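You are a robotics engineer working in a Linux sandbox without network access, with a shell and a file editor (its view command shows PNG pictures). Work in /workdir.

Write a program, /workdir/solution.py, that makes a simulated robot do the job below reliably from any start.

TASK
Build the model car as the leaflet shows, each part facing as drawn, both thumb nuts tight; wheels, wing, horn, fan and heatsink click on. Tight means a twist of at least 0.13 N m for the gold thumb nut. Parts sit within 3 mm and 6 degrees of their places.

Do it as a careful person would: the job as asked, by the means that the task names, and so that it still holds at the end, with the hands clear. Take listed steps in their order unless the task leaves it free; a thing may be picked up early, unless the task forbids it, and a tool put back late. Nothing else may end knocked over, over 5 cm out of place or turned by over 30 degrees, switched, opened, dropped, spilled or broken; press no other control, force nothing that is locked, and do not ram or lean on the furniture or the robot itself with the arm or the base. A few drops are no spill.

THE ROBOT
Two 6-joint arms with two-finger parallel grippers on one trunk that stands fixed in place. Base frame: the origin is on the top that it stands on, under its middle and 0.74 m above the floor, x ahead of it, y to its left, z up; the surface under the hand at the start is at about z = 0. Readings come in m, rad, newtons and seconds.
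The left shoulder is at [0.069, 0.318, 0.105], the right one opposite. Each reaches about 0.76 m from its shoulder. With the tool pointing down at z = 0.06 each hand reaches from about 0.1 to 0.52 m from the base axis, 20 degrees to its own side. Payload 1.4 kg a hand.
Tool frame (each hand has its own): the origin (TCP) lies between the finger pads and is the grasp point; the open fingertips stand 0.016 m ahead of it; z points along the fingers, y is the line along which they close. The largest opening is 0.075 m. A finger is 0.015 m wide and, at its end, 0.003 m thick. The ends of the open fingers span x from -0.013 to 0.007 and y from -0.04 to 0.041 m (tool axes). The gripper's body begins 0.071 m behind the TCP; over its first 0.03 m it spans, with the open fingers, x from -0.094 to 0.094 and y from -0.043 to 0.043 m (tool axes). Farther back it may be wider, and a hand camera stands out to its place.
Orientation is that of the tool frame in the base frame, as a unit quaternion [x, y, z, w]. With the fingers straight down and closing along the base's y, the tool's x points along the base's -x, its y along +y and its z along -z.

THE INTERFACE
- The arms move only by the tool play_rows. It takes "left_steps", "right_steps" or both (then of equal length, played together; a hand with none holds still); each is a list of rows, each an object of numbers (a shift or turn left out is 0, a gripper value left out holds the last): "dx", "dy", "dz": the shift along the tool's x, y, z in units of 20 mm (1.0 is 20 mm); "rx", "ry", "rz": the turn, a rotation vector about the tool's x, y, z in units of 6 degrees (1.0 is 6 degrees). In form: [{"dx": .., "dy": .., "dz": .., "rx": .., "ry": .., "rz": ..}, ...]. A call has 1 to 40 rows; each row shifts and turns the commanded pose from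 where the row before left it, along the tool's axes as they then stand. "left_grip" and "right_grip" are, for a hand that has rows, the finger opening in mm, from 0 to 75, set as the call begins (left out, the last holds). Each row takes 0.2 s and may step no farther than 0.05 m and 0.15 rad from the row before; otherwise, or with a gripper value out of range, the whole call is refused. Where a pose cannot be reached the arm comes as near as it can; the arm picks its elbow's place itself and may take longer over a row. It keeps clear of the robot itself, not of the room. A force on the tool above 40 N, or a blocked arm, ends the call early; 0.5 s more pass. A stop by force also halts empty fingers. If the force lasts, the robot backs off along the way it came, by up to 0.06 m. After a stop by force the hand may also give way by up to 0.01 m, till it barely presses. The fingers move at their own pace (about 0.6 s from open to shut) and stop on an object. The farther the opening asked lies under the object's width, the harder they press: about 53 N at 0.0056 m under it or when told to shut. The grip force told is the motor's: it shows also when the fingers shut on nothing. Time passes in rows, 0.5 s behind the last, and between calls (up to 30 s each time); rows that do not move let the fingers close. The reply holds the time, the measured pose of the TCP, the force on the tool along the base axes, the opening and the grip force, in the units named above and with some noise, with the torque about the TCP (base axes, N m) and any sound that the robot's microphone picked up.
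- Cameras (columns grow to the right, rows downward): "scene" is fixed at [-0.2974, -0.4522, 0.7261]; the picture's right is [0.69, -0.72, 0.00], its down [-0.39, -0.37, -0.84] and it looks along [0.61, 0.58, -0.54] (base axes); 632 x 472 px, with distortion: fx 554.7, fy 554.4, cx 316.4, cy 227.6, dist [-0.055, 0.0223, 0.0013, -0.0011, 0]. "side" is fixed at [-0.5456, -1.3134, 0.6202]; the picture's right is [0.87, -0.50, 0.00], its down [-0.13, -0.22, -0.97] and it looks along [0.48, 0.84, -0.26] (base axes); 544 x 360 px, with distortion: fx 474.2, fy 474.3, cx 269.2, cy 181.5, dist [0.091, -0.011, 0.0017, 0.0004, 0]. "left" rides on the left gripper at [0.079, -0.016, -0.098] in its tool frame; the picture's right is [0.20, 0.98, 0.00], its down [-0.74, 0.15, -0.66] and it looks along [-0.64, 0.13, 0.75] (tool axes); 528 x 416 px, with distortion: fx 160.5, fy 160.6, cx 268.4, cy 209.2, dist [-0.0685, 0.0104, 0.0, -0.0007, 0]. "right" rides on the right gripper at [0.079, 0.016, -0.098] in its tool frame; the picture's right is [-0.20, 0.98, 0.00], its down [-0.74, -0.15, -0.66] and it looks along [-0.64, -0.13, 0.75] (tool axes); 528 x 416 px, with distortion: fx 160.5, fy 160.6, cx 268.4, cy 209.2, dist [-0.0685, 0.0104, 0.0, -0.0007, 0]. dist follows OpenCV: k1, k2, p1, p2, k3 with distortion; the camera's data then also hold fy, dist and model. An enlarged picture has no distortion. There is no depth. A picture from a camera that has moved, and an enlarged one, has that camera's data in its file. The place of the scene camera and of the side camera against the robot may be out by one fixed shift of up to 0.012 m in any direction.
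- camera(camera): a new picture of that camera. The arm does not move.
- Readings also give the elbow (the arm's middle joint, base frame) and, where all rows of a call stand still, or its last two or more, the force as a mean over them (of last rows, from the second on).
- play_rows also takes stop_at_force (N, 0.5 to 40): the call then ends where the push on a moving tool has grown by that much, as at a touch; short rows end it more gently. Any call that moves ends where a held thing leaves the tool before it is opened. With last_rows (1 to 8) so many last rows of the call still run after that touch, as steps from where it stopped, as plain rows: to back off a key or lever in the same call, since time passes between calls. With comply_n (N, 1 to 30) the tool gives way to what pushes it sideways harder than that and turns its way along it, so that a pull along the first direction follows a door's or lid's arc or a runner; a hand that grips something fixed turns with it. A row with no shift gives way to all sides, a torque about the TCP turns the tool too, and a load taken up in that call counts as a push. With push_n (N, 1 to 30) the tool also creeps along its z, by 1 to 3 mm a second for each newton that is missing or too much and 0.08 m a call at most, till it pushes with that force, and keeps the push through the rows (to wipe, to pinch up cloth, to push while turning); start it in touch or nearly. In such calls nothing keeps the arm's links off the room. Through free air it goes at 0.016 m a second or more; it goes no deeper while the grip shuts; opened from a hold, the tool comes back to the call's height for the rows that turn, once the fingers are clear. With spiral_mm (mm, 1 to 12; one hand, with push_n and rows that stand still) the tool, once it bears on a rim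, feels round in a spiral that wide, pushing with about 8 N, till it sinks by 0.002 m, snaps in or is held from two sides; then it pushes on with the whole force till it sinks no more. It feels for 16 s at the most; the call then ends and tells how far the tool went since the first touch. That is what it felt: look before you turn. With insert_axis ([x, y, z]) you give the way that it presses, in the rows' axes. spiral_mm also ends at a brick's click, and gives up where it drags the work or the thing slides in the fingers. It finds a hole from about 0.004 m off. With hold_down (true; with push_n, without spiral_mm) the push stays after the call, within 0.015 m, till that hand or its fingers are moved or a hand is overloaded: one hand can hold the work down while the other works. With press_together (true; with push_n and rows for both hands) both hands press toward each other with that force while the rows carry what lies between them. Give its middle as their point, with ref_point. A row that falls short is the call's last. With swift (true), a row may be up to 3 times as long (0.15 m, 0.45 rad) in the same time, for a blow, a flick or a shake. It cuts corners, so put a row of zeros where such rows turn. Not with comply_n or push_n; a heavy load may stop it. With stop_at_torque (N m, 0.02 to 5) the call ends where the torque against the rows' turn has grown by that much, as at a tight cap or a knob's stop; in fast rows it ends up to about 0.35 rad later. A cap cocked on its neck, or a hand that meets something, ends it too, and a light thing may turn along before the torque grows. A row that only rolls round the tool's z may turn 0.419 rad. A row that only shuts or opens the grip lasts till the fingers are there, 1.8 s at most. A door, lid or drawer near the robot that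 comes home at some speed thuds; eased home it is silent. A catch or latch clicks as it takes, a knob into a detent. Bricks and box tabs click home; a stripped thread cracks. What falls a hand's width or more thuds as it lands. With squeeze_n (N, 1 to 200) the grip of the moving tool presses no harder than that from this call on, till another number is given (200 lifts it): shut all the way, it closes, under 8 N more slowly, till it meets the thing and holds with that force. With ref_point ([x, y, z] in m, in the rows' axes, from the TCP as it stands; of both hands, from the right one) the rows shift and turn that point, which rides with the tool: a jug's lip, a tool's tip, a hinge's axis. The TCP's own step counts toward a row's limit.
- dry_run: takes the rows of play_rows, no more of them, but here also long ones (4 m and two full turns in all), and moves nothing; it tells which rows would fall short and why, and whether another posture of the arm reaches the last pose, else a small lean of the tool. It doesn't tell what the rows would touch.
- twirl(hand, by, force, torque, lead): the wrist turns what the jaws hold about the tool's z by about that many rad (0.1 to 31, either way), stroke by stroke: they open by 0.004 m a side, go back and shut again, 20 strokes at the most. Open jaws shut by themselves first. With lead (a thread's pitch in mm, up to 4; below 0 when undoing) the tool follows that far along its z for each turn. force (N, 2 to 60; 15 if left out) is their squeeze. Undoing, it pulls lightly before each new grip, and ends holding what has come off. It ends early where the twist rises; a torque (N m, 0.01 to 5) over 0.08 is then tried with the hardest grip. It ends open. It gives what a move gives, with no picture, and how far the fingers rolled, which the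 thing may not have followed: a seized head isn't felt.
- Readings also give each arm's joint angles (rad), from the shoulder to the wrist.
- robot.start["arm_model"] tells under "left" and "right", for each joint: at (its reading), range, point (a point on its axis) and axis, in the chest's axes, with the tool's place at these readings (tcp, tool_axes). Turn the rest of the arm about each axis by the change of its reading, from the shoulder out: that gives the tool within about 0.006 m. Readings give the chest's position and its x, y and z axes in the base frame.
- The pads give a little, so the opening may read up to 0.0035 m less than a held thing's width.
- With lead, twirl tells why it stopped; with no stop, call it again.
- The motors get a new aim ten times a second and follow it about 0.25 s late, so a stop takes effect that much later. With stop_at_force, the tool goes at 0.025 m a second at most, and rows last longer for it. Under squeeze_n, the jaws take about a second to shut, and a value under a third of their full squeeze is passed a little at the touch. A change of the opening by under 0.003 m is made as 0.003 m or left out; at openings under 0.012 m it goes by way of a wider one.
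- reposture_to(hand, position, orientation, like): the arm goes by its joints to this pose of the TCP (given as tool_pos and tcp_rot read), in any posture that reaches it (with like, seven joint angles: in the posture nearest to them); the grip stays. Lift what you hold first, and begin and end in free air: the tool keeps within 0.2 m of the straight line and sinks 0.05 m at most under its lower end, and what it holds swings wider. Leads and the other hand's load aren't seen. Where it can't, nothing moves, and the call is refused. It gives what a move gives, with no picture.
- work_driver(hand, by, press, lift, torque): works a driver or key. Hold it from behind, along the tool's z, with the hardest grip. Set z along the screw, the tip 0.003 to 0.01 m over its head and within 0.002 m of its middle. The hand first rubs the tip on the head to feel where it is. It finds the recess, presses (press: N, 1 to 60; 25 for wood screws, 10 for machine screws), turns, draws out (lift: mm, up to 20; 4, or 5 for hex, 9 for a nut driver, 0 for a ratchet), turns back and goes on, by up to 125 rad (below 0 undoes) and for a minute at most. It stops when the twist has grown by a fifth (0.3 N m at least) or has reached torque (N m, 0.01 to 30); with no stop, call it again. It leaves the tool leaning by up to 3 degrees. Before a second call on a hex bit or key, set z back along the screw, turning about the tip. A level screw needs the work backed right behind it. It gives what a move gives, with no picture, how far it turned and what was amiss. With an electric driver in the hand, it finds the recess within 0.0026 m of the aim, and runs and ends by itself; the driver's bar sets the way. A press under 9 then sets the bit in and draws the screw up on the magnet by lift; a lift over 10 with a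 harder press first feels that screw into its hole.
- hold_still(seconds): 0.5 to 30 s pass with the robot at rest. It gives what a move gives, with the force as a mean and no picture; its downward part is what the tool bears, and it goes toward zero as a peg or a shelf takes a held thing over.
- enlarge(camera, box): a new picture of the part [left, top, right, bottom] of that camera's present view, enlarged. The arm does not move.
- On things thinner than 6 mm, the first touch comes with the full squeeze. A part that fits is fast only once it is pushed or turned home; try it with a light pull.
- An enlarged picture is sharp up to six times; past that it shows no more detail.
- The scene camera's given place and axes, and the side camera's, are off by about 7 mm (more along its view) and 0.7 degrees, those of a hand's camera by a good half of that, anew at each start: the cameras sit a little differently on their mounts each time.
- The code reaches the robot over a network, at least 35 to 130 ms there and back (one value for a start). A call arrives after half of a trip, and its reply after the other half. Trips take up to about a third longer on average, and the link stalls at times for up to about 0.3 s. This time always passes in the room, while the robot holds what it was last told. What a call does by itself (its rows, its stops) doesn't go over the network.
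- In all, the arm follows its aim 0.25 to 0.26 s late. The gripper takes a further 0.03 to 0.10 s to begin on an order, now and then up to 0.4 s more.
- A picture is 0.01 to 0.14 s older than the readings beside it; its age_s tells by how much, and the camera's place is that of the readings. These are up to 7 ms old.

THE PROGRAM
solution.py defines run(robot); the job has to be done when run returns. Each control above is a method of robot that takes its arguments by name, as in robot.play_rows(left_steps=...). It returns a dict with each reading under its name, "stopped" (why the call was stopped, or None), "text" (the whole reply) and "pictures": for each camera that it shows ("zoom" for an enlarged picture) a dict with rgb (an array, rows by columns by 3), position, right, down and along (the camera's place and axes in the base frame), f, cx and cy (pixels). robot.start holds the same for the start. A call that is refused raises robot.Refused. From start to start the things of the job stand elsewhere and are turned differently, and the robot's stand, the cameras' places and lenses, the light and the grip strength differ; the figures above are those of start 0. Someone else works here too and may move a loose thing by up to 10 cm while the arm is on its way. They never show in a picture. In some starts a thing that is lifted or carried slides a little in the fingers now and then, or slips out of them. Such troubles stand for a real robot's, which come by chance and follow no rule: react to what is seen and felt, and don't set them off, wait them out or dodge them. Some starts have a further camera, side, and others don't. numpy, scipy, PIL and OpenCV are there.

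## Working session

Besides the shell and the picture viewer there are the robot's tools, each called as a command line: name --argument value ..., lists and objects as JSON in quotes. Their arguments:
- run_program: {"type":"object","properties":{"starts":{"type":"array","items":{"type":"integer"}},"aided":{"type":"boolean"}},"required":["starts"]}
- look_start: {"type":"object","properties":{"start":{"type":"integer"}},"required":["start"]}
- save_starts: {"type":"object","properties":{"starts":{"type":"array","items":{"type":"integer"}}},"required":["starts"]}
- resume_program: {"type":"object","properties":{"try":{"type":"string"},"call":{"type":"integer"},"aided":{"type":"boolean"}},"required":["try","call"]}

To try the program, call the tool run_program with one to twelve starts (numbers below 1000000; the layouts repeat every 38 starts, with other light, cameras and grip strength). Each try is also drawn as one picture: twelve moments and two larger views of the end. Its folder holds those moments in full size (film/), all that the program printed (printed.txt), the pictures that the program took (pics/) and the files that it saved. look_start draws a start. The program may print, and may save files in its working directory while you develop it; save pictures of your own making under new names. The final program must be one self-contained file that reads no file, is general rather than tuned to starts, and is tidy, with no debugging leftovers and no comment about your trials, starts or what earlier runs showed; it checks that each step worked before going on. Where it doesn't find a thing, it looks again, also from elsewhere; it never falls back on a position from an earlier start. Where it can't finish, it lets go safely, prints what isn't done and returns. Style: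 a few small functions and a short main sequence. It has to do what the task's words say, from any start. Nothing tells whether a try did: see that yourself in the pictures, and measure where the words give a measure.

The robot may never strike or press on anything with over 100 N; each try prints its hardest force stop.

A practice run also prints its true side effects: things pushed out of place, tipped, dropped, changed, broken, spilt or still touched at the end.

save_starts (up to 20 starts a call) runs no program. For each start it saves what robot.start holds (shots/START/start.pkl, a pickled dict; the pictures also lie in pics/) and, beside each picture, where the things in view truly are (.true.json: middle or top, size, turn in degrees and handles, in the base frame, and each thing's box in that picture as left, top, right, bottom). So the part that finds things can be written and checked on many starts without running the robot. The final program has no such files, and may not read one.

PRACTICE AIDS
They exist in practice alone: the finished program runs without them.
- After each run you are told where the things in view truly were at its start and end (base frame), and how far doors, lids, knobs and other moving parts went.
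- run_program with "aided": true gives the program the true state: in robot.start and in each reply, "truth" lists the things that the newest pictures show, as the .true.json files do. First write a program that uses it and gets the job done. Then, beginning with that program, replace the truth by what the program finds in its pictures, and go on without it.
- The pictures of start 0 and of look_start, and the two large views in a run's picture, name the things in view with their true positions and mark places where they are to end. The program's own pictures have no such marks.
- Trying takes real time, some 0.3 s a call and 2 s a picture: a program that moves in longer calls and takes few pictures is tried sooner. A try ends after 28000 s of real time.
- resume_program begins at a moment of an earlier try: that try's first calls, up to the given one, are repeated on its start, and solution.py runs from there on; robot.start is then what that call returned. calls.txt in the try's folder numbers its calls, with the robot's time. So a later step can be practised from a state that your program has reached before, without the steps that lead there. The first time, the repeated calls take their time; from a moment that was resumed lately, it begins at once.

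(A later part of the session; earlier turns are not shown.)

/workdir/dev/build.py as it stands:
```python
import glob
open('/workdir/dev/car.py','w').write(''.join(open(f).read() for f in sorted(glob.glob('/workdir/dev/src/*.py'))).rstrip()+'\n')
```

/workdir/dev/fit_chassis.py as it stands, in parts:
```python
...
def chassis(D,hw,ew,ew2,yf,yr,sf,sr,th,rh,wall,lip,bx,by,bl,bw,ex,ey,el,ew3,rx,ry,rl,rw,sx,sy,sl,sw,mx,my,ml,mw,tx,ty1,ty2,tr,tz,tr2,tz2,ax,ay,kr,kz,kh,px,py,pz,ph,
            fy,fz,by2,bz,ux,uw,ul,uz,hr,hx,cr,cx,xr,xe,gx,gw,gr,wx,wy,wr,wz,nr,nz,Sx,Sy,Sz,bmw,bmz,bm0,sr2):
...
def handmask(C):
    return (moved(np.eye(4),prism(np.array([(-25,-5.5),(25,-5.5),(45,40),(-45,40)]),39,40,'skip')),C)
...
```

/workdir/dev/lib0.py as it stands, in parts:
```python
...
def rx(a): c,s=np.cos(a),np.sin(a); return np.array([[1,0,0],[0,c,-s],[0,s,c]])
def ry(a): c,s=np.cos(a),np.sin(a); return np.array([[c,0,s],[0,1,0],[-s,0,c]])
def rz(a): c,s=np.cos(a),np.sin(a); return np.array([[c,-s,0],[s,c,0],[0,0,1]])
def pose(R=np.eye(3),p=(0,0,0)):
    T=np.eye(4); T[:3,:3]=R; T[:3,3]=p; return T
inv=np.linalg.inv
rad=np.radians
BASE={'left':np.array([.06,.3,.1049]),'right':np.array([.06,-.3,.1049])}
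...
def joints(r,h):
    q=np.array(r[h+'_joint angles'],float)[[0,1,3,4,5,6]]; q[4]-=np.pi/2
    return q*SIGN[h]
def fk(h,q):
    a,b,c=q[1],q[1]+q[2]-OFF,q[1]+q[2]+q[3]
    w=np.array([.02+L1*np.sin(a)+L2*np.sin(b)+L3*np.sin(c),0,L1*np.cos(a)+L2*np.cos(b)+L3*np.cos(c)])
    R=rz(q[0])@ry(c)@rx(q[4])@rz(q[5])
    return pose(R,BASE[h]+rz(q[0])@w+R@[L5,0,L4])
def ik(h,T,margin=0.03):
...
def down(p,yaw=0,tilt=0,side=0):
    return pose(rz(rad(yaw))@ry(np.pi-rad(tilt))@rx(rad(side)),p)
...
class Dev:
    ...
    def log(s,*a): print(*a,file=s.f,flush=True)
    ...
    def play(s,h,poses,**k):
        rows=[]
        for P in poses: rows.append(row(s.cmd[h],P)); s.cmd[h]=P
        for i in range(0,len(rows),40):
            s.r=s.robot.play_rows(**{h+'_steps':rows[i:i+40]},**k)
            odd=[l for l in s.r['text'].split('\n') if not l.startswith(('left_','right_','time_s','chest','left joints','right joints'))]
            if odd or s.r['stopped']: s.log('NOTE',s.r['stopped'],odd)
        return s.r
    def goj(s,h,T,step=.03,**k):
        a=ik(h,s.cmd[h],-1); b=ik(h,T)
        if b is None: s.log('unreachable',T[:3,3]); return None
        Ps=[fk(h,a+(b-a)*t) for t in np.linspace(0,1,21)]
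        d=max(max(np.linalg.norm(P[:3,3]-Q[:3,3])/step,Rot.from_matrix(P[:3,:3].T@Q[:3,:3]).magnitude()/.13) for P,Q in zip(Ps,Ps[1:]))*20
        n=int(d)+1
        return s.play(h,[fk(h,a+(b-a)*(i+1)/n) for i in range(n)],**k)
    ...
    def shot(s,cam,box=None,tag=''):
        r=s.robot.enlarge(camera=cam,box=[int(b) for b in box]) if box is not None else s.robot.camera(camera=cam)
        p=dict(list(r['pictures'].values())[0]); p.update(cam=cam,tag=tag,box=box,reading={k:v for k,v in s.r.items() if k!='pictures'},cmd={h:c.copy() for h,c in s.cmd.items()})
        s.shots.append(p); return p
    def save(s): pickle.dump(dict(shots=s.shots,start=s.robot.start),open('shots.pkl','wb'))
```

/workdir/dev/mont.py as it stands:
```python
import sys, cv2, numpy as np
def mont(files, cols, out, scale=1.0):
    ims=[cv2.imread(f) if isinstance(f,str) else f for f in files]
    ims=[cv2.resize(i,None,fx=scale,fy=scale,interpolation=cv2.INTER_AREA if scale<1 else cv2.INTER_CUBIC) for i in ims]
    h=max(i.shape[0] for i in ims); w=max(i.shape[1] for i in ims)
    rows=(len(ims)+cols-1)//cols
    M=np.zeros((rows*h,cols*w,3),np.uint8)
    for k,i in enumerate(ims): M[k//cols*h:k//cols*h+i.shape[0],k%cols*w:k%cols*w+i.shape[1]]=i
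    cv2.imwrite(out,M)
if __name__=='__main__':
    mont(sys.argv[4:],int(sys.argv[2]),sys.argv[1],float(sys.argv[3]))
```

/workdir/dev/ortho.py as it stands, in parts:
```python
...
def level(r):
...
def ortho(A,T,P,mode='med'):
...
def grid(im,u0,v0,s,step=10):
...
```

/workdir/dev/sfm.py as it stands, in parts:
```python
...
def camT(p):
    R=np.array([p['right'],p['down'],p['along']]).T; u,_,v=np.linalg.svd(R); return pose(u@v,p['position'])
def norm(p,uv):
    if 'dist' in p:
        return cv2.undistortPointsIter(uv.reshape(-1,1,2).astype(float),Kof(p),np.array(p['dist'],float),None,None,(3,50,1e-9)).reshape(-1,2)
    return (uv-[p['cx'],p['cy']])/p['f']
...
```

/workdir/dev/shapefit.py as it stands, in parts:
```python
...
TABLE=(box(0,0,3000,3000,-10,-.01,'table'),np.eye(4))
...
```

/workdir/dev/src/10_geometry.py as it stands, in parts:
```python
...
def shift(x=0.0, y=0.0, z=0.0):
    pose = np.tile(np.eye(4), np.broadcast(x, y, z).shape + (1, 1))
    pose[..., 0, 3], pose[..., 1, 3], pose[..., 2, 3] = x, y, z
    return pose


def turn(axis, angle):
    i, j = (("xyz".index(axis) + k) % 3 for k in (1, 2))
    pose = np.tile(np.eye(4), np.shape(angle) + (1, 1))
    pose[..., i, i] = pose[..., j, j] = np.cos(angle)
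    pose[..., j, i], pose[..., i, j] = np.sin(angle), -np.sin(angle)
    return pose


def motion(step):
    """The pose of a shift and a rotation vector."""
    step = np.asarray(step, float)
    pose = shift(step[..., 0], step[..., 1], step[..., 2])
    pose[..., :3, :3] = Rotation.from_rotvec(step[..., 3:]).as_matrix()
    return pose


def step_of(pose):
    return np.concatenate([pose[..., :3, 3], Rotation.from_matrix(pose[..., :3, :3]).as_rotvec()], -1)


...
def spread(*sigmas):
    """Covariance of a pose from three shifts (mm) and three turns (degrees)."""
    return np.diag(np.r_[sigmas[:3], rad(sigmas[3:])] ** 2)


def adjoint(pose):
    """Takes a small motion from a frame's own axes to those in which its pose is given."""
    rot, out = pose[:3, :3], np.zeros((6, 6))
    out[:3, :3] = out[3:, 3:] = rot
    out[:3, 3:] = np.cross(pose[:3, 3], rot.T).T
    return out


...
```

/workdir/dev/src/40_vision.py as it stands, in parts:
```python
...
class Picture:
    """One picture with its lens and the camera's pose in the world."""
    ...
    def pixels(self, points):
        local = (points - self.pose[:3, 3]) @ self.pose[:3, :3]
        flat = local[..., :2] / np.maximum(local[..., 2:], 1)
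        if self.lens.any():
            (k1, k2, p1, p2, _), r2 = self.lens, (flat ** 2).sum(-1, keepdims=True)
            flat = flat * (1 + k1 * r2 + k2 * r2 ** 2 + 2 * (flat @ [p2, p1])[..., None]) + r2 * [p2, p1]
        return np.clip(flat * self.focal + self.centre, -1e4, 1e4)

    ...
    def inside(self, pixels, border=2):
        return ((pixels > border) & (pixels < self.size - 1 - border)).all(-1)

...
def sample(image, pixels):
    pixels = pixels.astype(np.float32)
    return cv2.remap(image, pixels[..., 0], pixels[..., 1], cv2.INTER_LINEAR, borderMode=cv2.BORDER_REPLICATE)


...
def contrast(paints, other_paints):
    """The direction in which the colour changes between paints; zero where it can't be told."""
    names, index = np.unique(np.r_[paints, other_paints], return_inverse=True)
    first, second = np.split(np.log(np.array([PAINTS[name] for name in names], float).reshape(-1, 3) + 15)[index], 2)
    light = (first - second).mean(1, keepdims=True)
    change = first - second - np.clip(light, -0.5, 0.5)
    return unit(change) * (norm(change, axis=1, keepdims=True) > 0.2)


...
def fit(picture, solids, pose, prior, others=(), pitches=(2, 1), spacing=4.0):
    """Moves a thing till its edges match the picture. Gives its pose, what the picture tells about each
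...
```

View /workdir/pics/m.png

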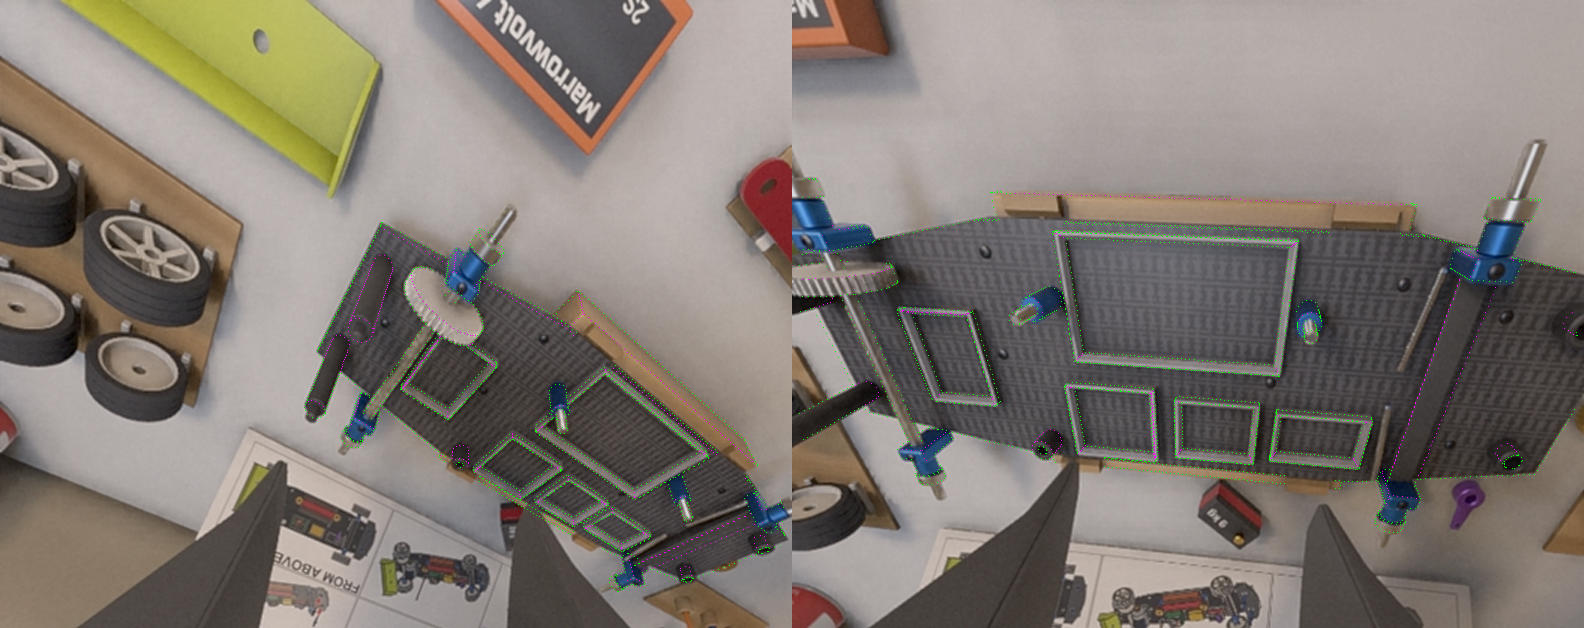

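```bash
cd /workdir; export OMP_NUM_THREADS=1 OPENBLAS_NUM_THREADS=1
sed -i 's/    change = first - second - np.clip(light, -0.5, 0.5)/    change = np.nan_to_num(first - second - np.clip(light, -0.5, 0.5))/' dev/src/40_vision.py
cat > dev/src/20_kinematics.py <<'E'
# ---------------------------------------------------------------- the arm's links

SHOULDER, UPPER, FORE, CRANK, WRIST = 20.0, 264.0, 252.24, 0.2402, 74.0
TOOL = shift(44.0, 0, 166.3)
LOWEST = np.array([-2.0, -1.536, 0.035, -1.536, -1.536, -2.059])
HIGHEST = np.array([2.0, 2.059, 3.054, 1.536, 1.536, 2.059])


def links(q):
    """Frames of the upper arm, the forearm, the wrist and the tool, from the arm's foot."""
    q = np.moveaxis(np.asarray(q), -1, 0)
    upper = turn("z", q[0]) @ shift(SHOULDER) @ turn("y", q[1])
    fore = upper @ shift(z=UPPER) @ turn("y", q[2] - CRANK)
    wrist = fore @ shift(z=FORE) @ turn("y", q[3] + CRANK) @ shift(z=WRIST)
    return upper, fore, wrist, wrist @ turn("x", q[4]) @ turn("z", q[5]) @ TOOL


def solve(tool):
    """Joint angles for tool poses given from the arm's foot; NaN where they are too far away."""
    centre = (tool @ inv(TOOL))[..., :3, 3]
    swing = np.arctan2(centre[..., 1], centre[..., 0])
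    rot = turn("z", -swing) @ tool
    pitch = np.arctan2(rot[..., 0, 2], rot[..., 2, 2]) % (2 * np.pi)
    out = norm(centre[..., :2], axis=-1) - SHOULDER - WRIST * np.sin(pitch)
    up = centre[..., 2] - WRIST * np.cos(pitch)
    cosine = (out ** 2 + up ** 2 - UPPER ** 2 - FORE ** 2) / (2 * UPPER * FORE)
    bend = np.arccos(np.where(np.abs(cosine) < 1, cosine, np.nan))
    lean = np.arctan2(out, up) - np.arctan2(FORE * np.sin(bend), UPPER + FORE * np.cos(bend))
    return np.stack([swing, lean, bend + CRANK, pitch - lean - bend - CRANK, -np.arcsin(np.clip(rot[..., 1, 2], -1, 1)),
                     np.arctan2(rot[..., 1, 0], rot[..., 1, 1])], -1)


E
python3 dev/build.py
cat > dev/calib_data.py <<'E'
from fit_chassis import *
import lib0
from sfm import camT
P=pickle.load(open('dev/chassis.pkl','rb'))[0]; P.update(xr=3,sr2=6.5,nr=3,wz=100,nz=107,lip=1,uw=8)
S=[s for s in chassis(**P)]
def mm(T): T=T.copy(); T[:3,3]*=1000; return T
out={}
for r in ('005_start0','005_start4','005_start11','005_start25'):
    A,T,X=ortho.level('runs/'+r); A=A[1::2]
    T=np.array([mm(t) for t in T]); T[:,:3,3]*=1.02; T[:,2,3]+=33
    best=None
    for dx in range(-40,41,8):
      for dy in (-8,0,8):
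        G=shift(dx,dy,0); p=Picture(A[4],T[4]); G,H,sh=fit(p,S,G,spread(8,8,1,.2,.2,1),[TABLE,handmask(p.pose)],(3,1),8)
        if best is None or sh>best[0]: best=(sh,G)
    G=best[1]; rows=[]
    for k in range(2):
      Gs=[]
      for a,t in zip(A,T):
        p=Picture(a,t); g,H,sh=fit(p,S,G,spread(2,2,2,.5,.5,.5),[TABLE,handmask(t)],(2,1) if k==0 else (1,1),4+4*(k==0)); Gs.append(step_of(g))
        if k: rows.append(dict(q=lib0.joints(a['reading'],'left'),qc=lib0.ik('left',a['cmd']['left'],-1),given=mm(camT(a)),cam=inv(g)@t,H=H,share=sh))
      G=motion(np.median(Gs,0))
    print(r,np.round(np.median(Gs,0)*[1,1,1,57,57,57],2),np.round(np.std(Gs,0)*[1,1,1,57,57,57],2),np.round([x['share'] for x in rows],2)[:12]); out[r]=rows
pickle.dump(out,open('dev/calib.pkl','wb'))
E
time python3 dev/calib_data.py
cat > dev/calib_test.py <<'E'
from shapefit import *
from scipy.optimize import least_squares
np.set_printoptions(precision=2,suppress=True,linewidth=170)
D=pickle.load(open('dev/calib.pkl','rb')); U=np.array([1,1,1,57.3,57.3,57.3])
for r,rows in D.items():
    Q=np.array([x['q'] for x in rows]); QC=np.array([x['qc'] for x in rows]); C=np.array([x['cam'] for x in rows]); F=shift(60,300,104.9)
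    M=motion(step_of(inv(F@links(Q)[3])@np.array([x['given'] for x in rows])).mean(0))
    dr=np.sign(np.diff(QC,axis=0,prepend=QC[:1]))
    W=np.array([np.linalg.cholesky(inv(inv(x['H']+1e-6*np.eye(6))+adjoint(x['cam'])@spread(.2,.2,.2,.05,.05,.05)@adjoint(x['cam']).T)).T for x in rows])
    for mode in (0,1):
        def model(x):
            u,f,w,t=links(Q); d=np.tile(np.r_[0,x[6:10],0],(len(Q),1))
            if mode:
                rr=lambda T:np.hypot(T[:,0,3],T[:,1,3]); com=t@shift(-44,0,-90); j4=w@shift(z=-74)
                d[:,1]+=x[16]*(rr(com)+rr(j4)*.8+rr(f)*.8)/1000; d[:,2]+=x[17]*(rr(com)+.8*rr(j4)-1.8*rr(f))/500; d[:,3]+=x[18]*(rr(com)-rr(j4))/150; d[:,4]+=x[19]*np.sin(Q[:,4]); d[:,0]+=x[20]*dr[:,0]
            return shift(-330,70,104.9)@motion(x[:6])@links(Q+d)[3]@M@motion(x[10:16])
        sg=np.r_[30,30,30,rad([2,2,3]),rad([3,3,5,3]),5,5,5,rad([1,1,1]),rad([1]*5)]
        def res(x): return np.r_[np.einsum('nij,nj->ni',W,step_of(C@inv(model(x*sg)))).ravel(),x]
        o=least_squares(res,np.zeros(21),loss='soft_l1'); x=o.x*sg; sd=np.sqrt(np.diag(inv(o.jac.T@o.jac)))*sg
        tcp=step_of(inv(model(x)@inv(M))@C@inv(M))*U
        print(r,'chi',o.fun.std().round(2),'tcp mad',1.5*np.median(np.abs(tcp),0),'\n  base',x[:6]*U,'off',np.degrees(x[6:10]),'cam',x[10:16]*U,'flex',np.degrees(x[16:]))
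print('sd',sd[:6]*U,np.degrees(sd[6:10]),sd[10:16]*U,np.degrees(sd[16:]))
E
python3 dev/calib_test.py
```

```text
005_start0 [-23.25  -0.92   2.74  -0.04   0.14   0.08] [0.38 0.26 0.77 0.2  0.16 0.07] [0.6  0.62 0.65 0.61 0.67 0.61 0.65 0.64 0.69 0.67 0.57 0.68]
005_start4 [14.24 -2.83  2.85 -0.08  0.23 -0.12] [0.45 0.37 0.77 0.13 0.18 0.08] [0.73 0.64 0.71 0.66 0.65 0.66 0.72 0.66 0.66 0.71 0.64 0.7 ]
005_start11 [-17.47  -1.61   3.05  -0.01  -0.02  -0.65] [0.4  0.29 0.74 0.2  0.15 0.07] [0.63 0.63 0.65 0.6  0.67 0.63 0.66 0.62 0.67 0.69 0.58 0.68]
005_start25 [ 9.34 -4.1   3.04 -0.03  0.26 -0.2 ] [0.34 0.22 0.71 0.2  0.17 0.08] [0.56 0.59 0.57 0.58 0.6  0.61 0.63 0.58 0.63 0.64 0.59 0.64]
005_start0 chi 1.7 tcp mad [0.73 1.55 0.94 0.35 0.21 0.1 ] 
  base [18.18  1.73 -5.5   0.39 -0.72 -0.07] off [0.55 0.26 4.56 0.25] cam [ 0.64 -0.05 -0.69  0.03  0.02  0.01] flex [0. 0. 0. 0. 0.]
005_start0 chi 1.3 tcp mad [0.9  1.05 0.81 0.37 0.25 0.1 ] 
  base [15.4   2.61 -1.31  0.18 -1.36 -0.22] off [ 1.92 -0.11  4.47  0.12] cam [ 0.05 -3.39  2.93  0.04  0.1  -0.06] flex [-0.34 -0.35  0.89 -0.91 -0.13]
005_start4 chi 1.63 tcp mad [1.   1.34 1.43 0.26 0.15 0.16] 
  base [-19.22   2.49   1.97   0.28  -0.45   0.26] off [ 0.21  0.38 -4.53  0.59] cam [-4.92 -0.27  3.57 -0.01  1.   -1.43] flex [0. 0. 0. 0. 0.]
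005_start4 chi 1.32 tcp mad [0.99 1.06 1.28 0.28 0.12 0.09] 
  base [-21.74   3.38   5.19   0.12  -1.04   0.14] off [ 1.24  0.11 -4.59  0.49] cam [-5.36 -3.06  6.81  0.02  1.08 -1.48] flex [-0.19 -0.29  0.91 -0.86 -0.11]
005_start11 chi 1.57 tcp mad [0.69 1.36 0.87 0.29 0.17 0.15] 
  base [11.16 -1.33 -4.03 -0.19 -0.84  0.66] off [0.54 0.33 2.79 0.46] cam [-0.79 -0.58  1.13 -0.26  0.08 -1.21] flex [0. 0. 0. 0. 0.]
005_start11 chi 1.15 tcp mad [0.8  1.09 0.71 0.31 0.17 0.07] 
  base [ 8.38 -0.42 -1.24 -0.38 -1.49  0.55] off [1.87 0.09 2.71 0.37] cam [-1.23 -2.77  3.61 -0.24  0.13 -1.27] flex [-0.28 -0.43  0.56 -0.72 -0.13]
005_start25 chi 1.57 tcp mad [0.73 1.53 1.17 0.3  0.21 0.15] 
  base [-12.79   3.52   1.8    0.33   0.41   0.21] off [-0.32  0.11 -2.82  0.97] cam [-7.33 -0.93  0.54  0.19  1.26 -0.73] flex [0. 0. 0. 0. 0.]
005_start25 chi 1.17 tcp mad [0.74 1.02 0.92 0.31 0.2  0.07] 
  base [-15.32   4.04   3.1    0.2   -0.04   0.14] off [ 0.71 -0.15 -2.82  0.86] cam [-7.55 -2.22  1.8   0.2   1.27 -0.8 ] flex [-0.12 -0.42  0.4  -0.47 -0.13]
sd [0.45 0.38 1.71 0.08 0.17 0.08] [0.31 0.31 0.23 0.07] [0.3  0.9  1.13 0.07 0.06 0.07] [0.27 0.06 0.27 0.24 0.01]
real	0m25.815s
user	0m24.266s
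sys	0m1.485s
```

```bash
cd /workdir; python3 - <<'E'
s=open('dev/lib0.py').read()
s=s.replace("""s.log('NOTE',s.r['stopped'],odd)""","""s.log('NOTE',s.r['stopped'],odd); s.cmd[h]=s.T(h)""")
open('dev/lib0.py','w').write(s)
E
cat > solution.py <<'E'
import sys,json; sys.path.insert(0,'/workdir/dev')
from lib0 import *
CAM=np.array([[.2,-.739,-.643,.079],[.9795,.152,.131,-.016],[0,-.656,.754,-.098],[0,0,0,1]])
def run(robot):
    d=Dev(robot); s=int(os.getcwd().split('start')[-1]); rng=np.random.default_rng(3); h='left'
    L=json.load(open('/workdir/dev/layouts.json'))[str(s)]
    things=[(t['name'],t['centre'],max(t['size'])) for t in L if t['name']!='car wheel']
    if s==0:
        off=np.radians([0,.55,.26,4.56,.25,0]); shift=np.array([.019,0.001,0])
        things=[('ch',[.39+x,.23+y,z],.085) for x,y,z in ((0,.16,.04),(-.065,.114,.05),(.065,.114,.05),(.03,.05,.04),(.035,-.06,.04),(-.028,.05,.05),(-.028,-.06,.05),(0,-.128,.04),(-.06,-.157,.05),(.06,-.157,.05),(0,-.19,.085))]
    if s==11:
        off=np.radians([0,.54,.33,2.79,.46,0]); shift=np.array([.011,0,0])
        things=[t for t in things if t[0].split()[-1] in ('horn','nut','servo','bumper','strap','post','tube','controller','receiver')]
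    if s==4:
        off=np.radians([0,.21,.38,-4.53,.59,-1]); shift=np.array([-.019,0.002,0])
        things=[t for t in things if t[0].split()[-1] in ('horn','servo','bumper','fan')]+[('wheel',[.44,-.061,.034],.09),('wheel',[.52,-.061,.034],.09),('mug',[.66,.7,.05],.3),('leaf',[.58,.42,.1],.3),('leaf',[.58,.05,.1],.3)]
    p=d.T(h)[:3,3]; d.goj(h,down([p[0],p[1],.19],np.degrees(np.arctan2(p[1]-BASE[h][1],p[0]-.06)),20))
    p=d.T('right')[:3,3]; d.goj('right',down([.28,-.45,.19],-30,20))
    tall=np.array([[.415,.04],[.365,.04],[.474,.487],[.475,.54],[.475,.59]])
    for name,c,size in things:
        c=np.array(c); cand=[]
        for _ in range(6000):
            p=c+[rng.uniform(-.3,.3),rng.uniform(-.3,.3),0]; p[2]=rng.uniform(.07,.17)
            if p[2]<.1 and p[0]>.26 or p[2]<.145 and np.linalg.norm(tall-p[:2],axis=1).min()<.075: continue
            if p[0]>.47 or np.hypot(*(p-BASE[h])[:2])<.16 or abs(p[1])>.68 or np.hypot(*p[:2])<.25: continue
            a=np.arctan2(p[1]-BASE[h][1],p[0]-.06)
            T=pose(rz(a)@ry(-rad(rng.uniform(0,35)))@rx(rad(rng.uniform(-15,15)))@down([0,0,0],rng.uniform(-112,112))[:3,:3],p); q=ik(h,T,.1)
            if q is None: continue
            C=fk(h,q+off)@CAM; C[:3,3]+=shift; v=inv(C)@np.r_[c,1]
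            if C[2,3]<.13 or v[2]<0 or abs(v[0]/v[2])>.5 or not -.8<v[1]/v[2]<-.3+.2*(size>.2) or np.linalg.norm(v[:3])>.3+.2*(size>.2): continue
            u=C[:3,3]-c; cand.append((T,v[:3],u/np.linalg.norm(u)))
        got=[]
        for k in range((5 if size<.2 else 2) if cand else 0):
            i=max(range(len(cand)),key=lambda i:(min([np.linalg.norm(cand[i][2]-g) for g in got]) if got else cand[i][2][2]*.2)-2*np.linalg.norm(cand[i][1]))
            T,v,u=cand[i]; got.append(u)
            for U in (d.cmd[h],T):
                a=np.degrees(np.arctan2(U[1,3]-BASE[h][1],U[0,3]-.06)); r=min(.33,max(.2,np.hypot(U[1,3]-.3,U[0,3]-.06)))
                q=ik(h,down(BASE[h]*[1,1,0]+[r*np.cos(rad(a)),r*np.sin(rad(a)),.21],a,22)); q[5]=ik(h,U,-1)[5]; d.goj(h,fk(h,q))
            d.goj(h,T); d.play(h,[T])
            x=v[:2]/v[2]; x=x*(1-.0685*x@x+.0104*(x@x)**2)*160.5+[268.4,209.2]; w=min(150,max(44,160*size*.85/v[2]))
            d.shot(h,[x[0]-w,max(0,x[1]-w*.79),x[0]+w,max(0,x[1]-w*.79)+w*1.58],(name,c))
    d.goj(h,down([.25,.5,.22],45,22))
    for w in (75,50,30,10,0):
        d.play(h,[d.cmd[h]]*3,left_grip=w); d.shot(h,[180,140,356,278],('fingers',w))
    d.save()
E
```

```text
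(no output)
```

run_program --starts '[0,4,11]'

```text
start 0: the program ran to its end; ended at 445 s after 288 calls; force stops 0; side effects: none; picture: runs/009_start0/film.png
truly, at the start (base frame, m): car motor middle [0.17, 0.039, 0.022], turned -103.0 degrees; steering servo middle [0.493, 0.254, 0.017], turned -130.0 degrees; yellow receiver middle [0.176, 0.287, 0.009], turned 139.0 degrees; green speed controller middle [0.3, 0.454, 0.012], turned -92.0 degrees; hardcase battery middle [0.259, 0.048, 0.012], turned -89.0 degrees; battery strap middle [0.245, 0.23, 0.012], turned -90.0 degrees; front bumper middle [0.075, 0.486, 0.008], turned 56.0 degrees; body post middle [0.475, 0.59, 0.04], turned -90.0 degrees; body post middle [0.475, 0.54, 0.04], turned -90.0 degrees; aerial tube middle [0.474, 0.487, 0.061], turned -90.0 degrees; motor heatsink middle [0.477, -0.203, 0.009], turned -142.0 degrees; steering horn middle [0.474, 0.4, 0.006], turned 89.0 degrees; cooling fan middle [0.543, 0.563, 0.006], turned 17.0 degrees; gold thumb nut middle [0.123, 0.357, 0.007], turned -25.0 degrees; gold thumb nut middle [0.409, 0.444, 0.007], turned -63.0 degrees; rear wing middle [0.339, -0.066, 0.011], turned 3.0 degrees
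truly, at the end (base frame, m): car motor middle [0.17, 0.039, 0.022], turned -103.0 degrees; steering servo middle [0.493, 0.254, 0.017], turned -130.0 degrees; yellow receiver middle [0.176, 0.287, 0.009], turned 139.0 degrees; green speed controller middle [0.3, 0.454, 0.012], turned -92.0 degrees; hardcase battery middle [0.259, 0.048, 0.012], turned -89.0 degrees; battery strap middle [0.245, 0.23, 0.012], turned -90.0 degrees; front bumper middle [0.075, 0.486, 0.008], turned 56.0 degrees; body post middle [0.475, 0.59, 0.04], turned -90.0 degrees; body post middle [0.475, 0.54, 0.04], turned -90.0 degrees; aerial tube middle [0.474, 0.487, 0.061], turned -90.0 degrees; motor heatsink middle [0.477, -0.203, 0.009], turned -142.0 degrees; steering horn middle [0.474, 0.4, 0.006], turned 89.0 degrees; cooling fan middle [0.543, 0.563, 0.006], turned 17.0 degrees; gold thumb nut middle [0.123, 0.357, 0.007], turned -25.0 degrees; gold thumb nut middle [0.409, 0.444, 0.007], turned -63.0 degrees; rear wing middle [0.339, -0.066, 0.011], turned 3.0 degrees

start 4: the program crashed; ended at 47 s after 31 calls; force stops 0; side effects: none; picture: runs/009_start4/film.png
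truly, at the start (base frame, m): car motor middle [0.117, -0.075, 0.022], turned 170.0 degrees; steering servo middle [0.383, 0.616, 0.017], turned -28.0 degrees; green speed controller middle [0.637, 0.48, 0.012], turned 90.0 degrees; hardcase battery middle [0.103, 0.076, 0.012], turned -163.0 degrees; battery strap middle [0.245, 0.23, 0.012], turned -90.0 degrees; front bumper middle [0.191, 0.655, 0.008], turned -138.0 degrees; body post middle [0.475, 0.59, 0.04], turned -90.0 degrees; body post middle [0.475, 0.54, 0.04], turned -90.0 degrees; aerial tube middle [0.474, 0.487, 0.061], turned -90.0 degrees; motor heatsink middle [0.345, 0.11, 0.009], turned -72.0 degrees; steering horn middle [0.34, 0.548, 0.006], turned -39.0 degrees; cooling fan middle [0.426, 0.7, 0.006], turned 119.0 degrees; gold thumb nut middle [0.498, 0.432, 0.007], turned 159.0 degrees; rear wing middle [0.321, -0.192, 0.011], turned -117.0 degrees; car wheel middle [0.44, -0.061, 0.034], turned -90.0 degrees; car wheel middle [0.52, -0.061, 0.034], turned -90.0 degrees
truly, at the end (base frame, m): car motor middle [0.117, -0.075, 0.022], turned 170.0 degrees; steering servo middle [0.383, 0.616, 0.017], turned -28.0 degrees; green speed controller middle [0.637, 0.48, 0.012], turned 90.0 degrees; hardcase battery middle [0.103, 0.076, 0.012], turned -163.0 degrees; battery strap middle [0.245, 0.23, 0.012], turned -90.0 degrees; front bumper middle [0.191, 0.655, 0.008], turned -138.0 degrees; body post middle [0.475, 0.59, 0.04], turned -90.0 degrees; body post middle [0.475, 0.54, 0.04], turned -90.0 degrees; aerial tube middle [0.474, 0.487, 0.061], turned -90.0 degrees; motor heatsink middle [0.345, 0.11, 0.009], turned -72.0 degrees; steering horn middle [0.34, 0.548, 0.006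], turned -39.0 degrees; cooling fan middle [0.426, 0.7, 0.006], turned 119.0 degrees; gold thumb nut middle [0.498, 0.432, 0.007], turned 159.0 degrees; rear wing middle [0.321, -0.192, 0.011], turned -117.0 degrees; car wheel middle [0.44, -0.061, 0.034], turned -90.0 degrees; car wheel middle [0.52, -0.061, 0.034], turned -90.0 degrees
Traceback (most recent call last):
  File "solution.py", line 39, in run
    d.goj(h,T); d.play(h,[T])
                ~~~~~~^^^^^^^
  File "/workdir/dev/lib0.py", line 49, in play
    s.r=s.robot.play_rows(**{h+'_steps':rows[i:i+40]},**k)
        ~~~~~~~~~~~~~~~~~^^^^^^^^^^^^^^^^^^^^^^^^^^^^^^^^^
Refused: row 1 steps farther than a row can; nothing moved

start 11: the program ran to its end; ended at 424 s after 288 calls; force stops 0; side effects: none; picture: runs/009_start11/film.png
truly, at the start (base frame, m): car motor middle [0.308, -0.015, 0.022], turned -70.0 degrees; steering servo middle [0.181, 0.365, 0.017], turned 88.0 degrees; yellow receiver middle [0.105, 0.472, 0.009], turned 164.0 degrees; green speed controller middle [0.328, 0.5, 0.012], turned 98.0 degrees; hardcase battery middle [0.142, 0.13, 0.012], turned 77.0 degrees; battery strap middle [0.245, 0.23, 0.012], turned -90.0 degrees; front bumper middle [0.398, 0.483, 0.008], turned 10.0 degrees; body post middle [0.475, 0.59, 0.04], turned -90.0 degrees; body post middle [0.475, 0.54, 0.04], turned -90.0 degrees; aerial tube middle [0.474, 0.487, 0.061], turned -90.0 degrees; motor heatsink middle [0.153, -0.036, 0.009], turned 82.0 degrees; steering horn middle [0.204, 0.599, 0.006], turned -154.0 degrees; cooling fan middle [0.557, 0.568, 0.006], turned -76.0 degrees; gold thumb nut middle [0.281, 0.564, 0.007], turned -101.0 degrees; gold thumb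 nut middle [0.306, 0.291, 0.007], turned -117.0 degrees; rear wing middle [0.204, -0.168, 0.011], turned 138.0 degrees
truly, at the end (base frame, m): car motor middle [0.308, -0.015, 0.022], turned -70.0 degrees; steering servo middle [0.181, 0.365, 0.017], turned 88.0 degrees; yellow receiver middle [0.105, 0.472, 0.009], turned 164.0 degrees; green speed controller middle [0.328, 0.5, 0.012], turned 98.0 degrees; hardcase battery middle [0.142, 0.13, 0.012], turned 77.0 degrees; battery strap middle [0.245, 0.23, 0.012], turned -90.0 degrees; front bumper middle [0.398, 0.483, 0.008], turned 10.0 degrees; body post middle [0.475, 0.59, 0.04], turned -90.0 degrees; body post middle [0.475, 0.54, 0.04], turned -90.0 degrees; aerial tube middle [0.474, 0.487, 0.061], turned -90.0 degrees; motor heatsink middle [0.153, -0.036, 0.009], turned 82.0 degrees; steering horn middle [0.204, 0.599, 0.006], turned -154.0 degrees; cooling fan middle [0.557, 0.568, 0.006], turned -76.0 degrees; gold thumb nut middle [0.281, 0.564, 0.007], turned -101.0 degrees; gold thumb nut middle [0.306, 0.291, 0.007], turned -117.0 degrees; rear wing middle [0.204, -0.168, 0.011], turned 138.0 degrees
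```

```bash
cd /workdir; export OMP_NUM_THREADS=1 OPENBLAS_NUM_THREADS=1; grep -c NOTE runs/009*/log.txt
cat > dev/cal.py <<'E'
from shapefit import *
import lib0
from sfm import camT
CAL={0:([18.18,1.73,-5.5,.39,-.72,-.07],[.55,.26,4.56,.25],[.64,-.05,-.69,.03,.02,.01]),4:([-19.22,2.49,1.97,.28,-.45,.26],[.21,.38,-4.53,.59],[-4.92,-.27,3.57,-.01,1,-1.43]),
     11:([11.16,-1.33,-4.03,-.19,-.84,.66],[.54,.33,2.79,.46],[-.79,-.58,1.13,-.26,.08,-1.21]),25:([-12.79,3.52,1.8,.33,.41,.21],[-.32,.11,-2.82,.97],[-7.33,-.93,.54,.19,1.26,-.73])}
U=np.array([1,1,1,57.3,57.3,57.3])
def mm(T): T=T.copy(); T[:3,3]*=1000; return T
def load(run,sel=lambda s:True):
    st=int(run.split('start')[1]); b,o,c=CAL[st]; out=[]
    for s in pickle.load(open(f'/workdir/runs/{run}/shots.pkl','rb'))['shots']:
        if s['cam'] not in ('left','right') or not sel(s): continue
        h=s['cam']; q=lib0.joints(s['reading'],h)
        if h=='left':
            M=inv(shift(60,300,104.9)@links(q)[3])@mm(camT(s))
            T=shift(-330,70,104.9)@motion(b/U)@links(q+rad([0,*o,0]))[3]@M@motion(c/U)
        else: T=shift(-390,-230,0)@mm(camT(s))
        p=Picture(s,T); p.tag=s['tag']; p.q=q; p.raw=s; out.append(p)
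    return out
def plane(pics,O,u,v,ur,vr,s,mode='med'):
    import ortho
    a,b=np.meshgrid(np.arange(*ur,1/s),np.arange(*vr,1/s)); P=np.array(O)+a[...,None]*np.array(u)+b[...,None]*np.array(v); st=[]
    for p in pics:
        uv=p.pixels(P); im=sample(p.rgb,uv).astype(np.float16); im[~p.inside(uv)]=np.nan; st.append(im)
    st=np.sort(np.array(st),axis=0); n=(~np.isnan(st)).sum(0)
    im=np.nan_to_num(np.take_along_axis(st,(n//2)[None].clip(0,len(st)-1),0)[0]).astype(np.uint8)
    return ortho.grid(im,ur[0],vr[0],s,5 if s>6 else 10)
E
python3 - <<'E'
import sys; sys.path.insert(0,'dev')
from cal import *
A=load('009_start0')
g=lambda p:(255*(p.rgb[...,::-1]/255.)**.65).astype(np.uint8)
mont([g(A[i]) for i in (1,6,17,27,42,52)],3,'pics/m.png')
E
```

```text
runs/009_start0/log.txt:0
runs/009_start11/log.txt:7
runs/009_start4/log.txt:1
```

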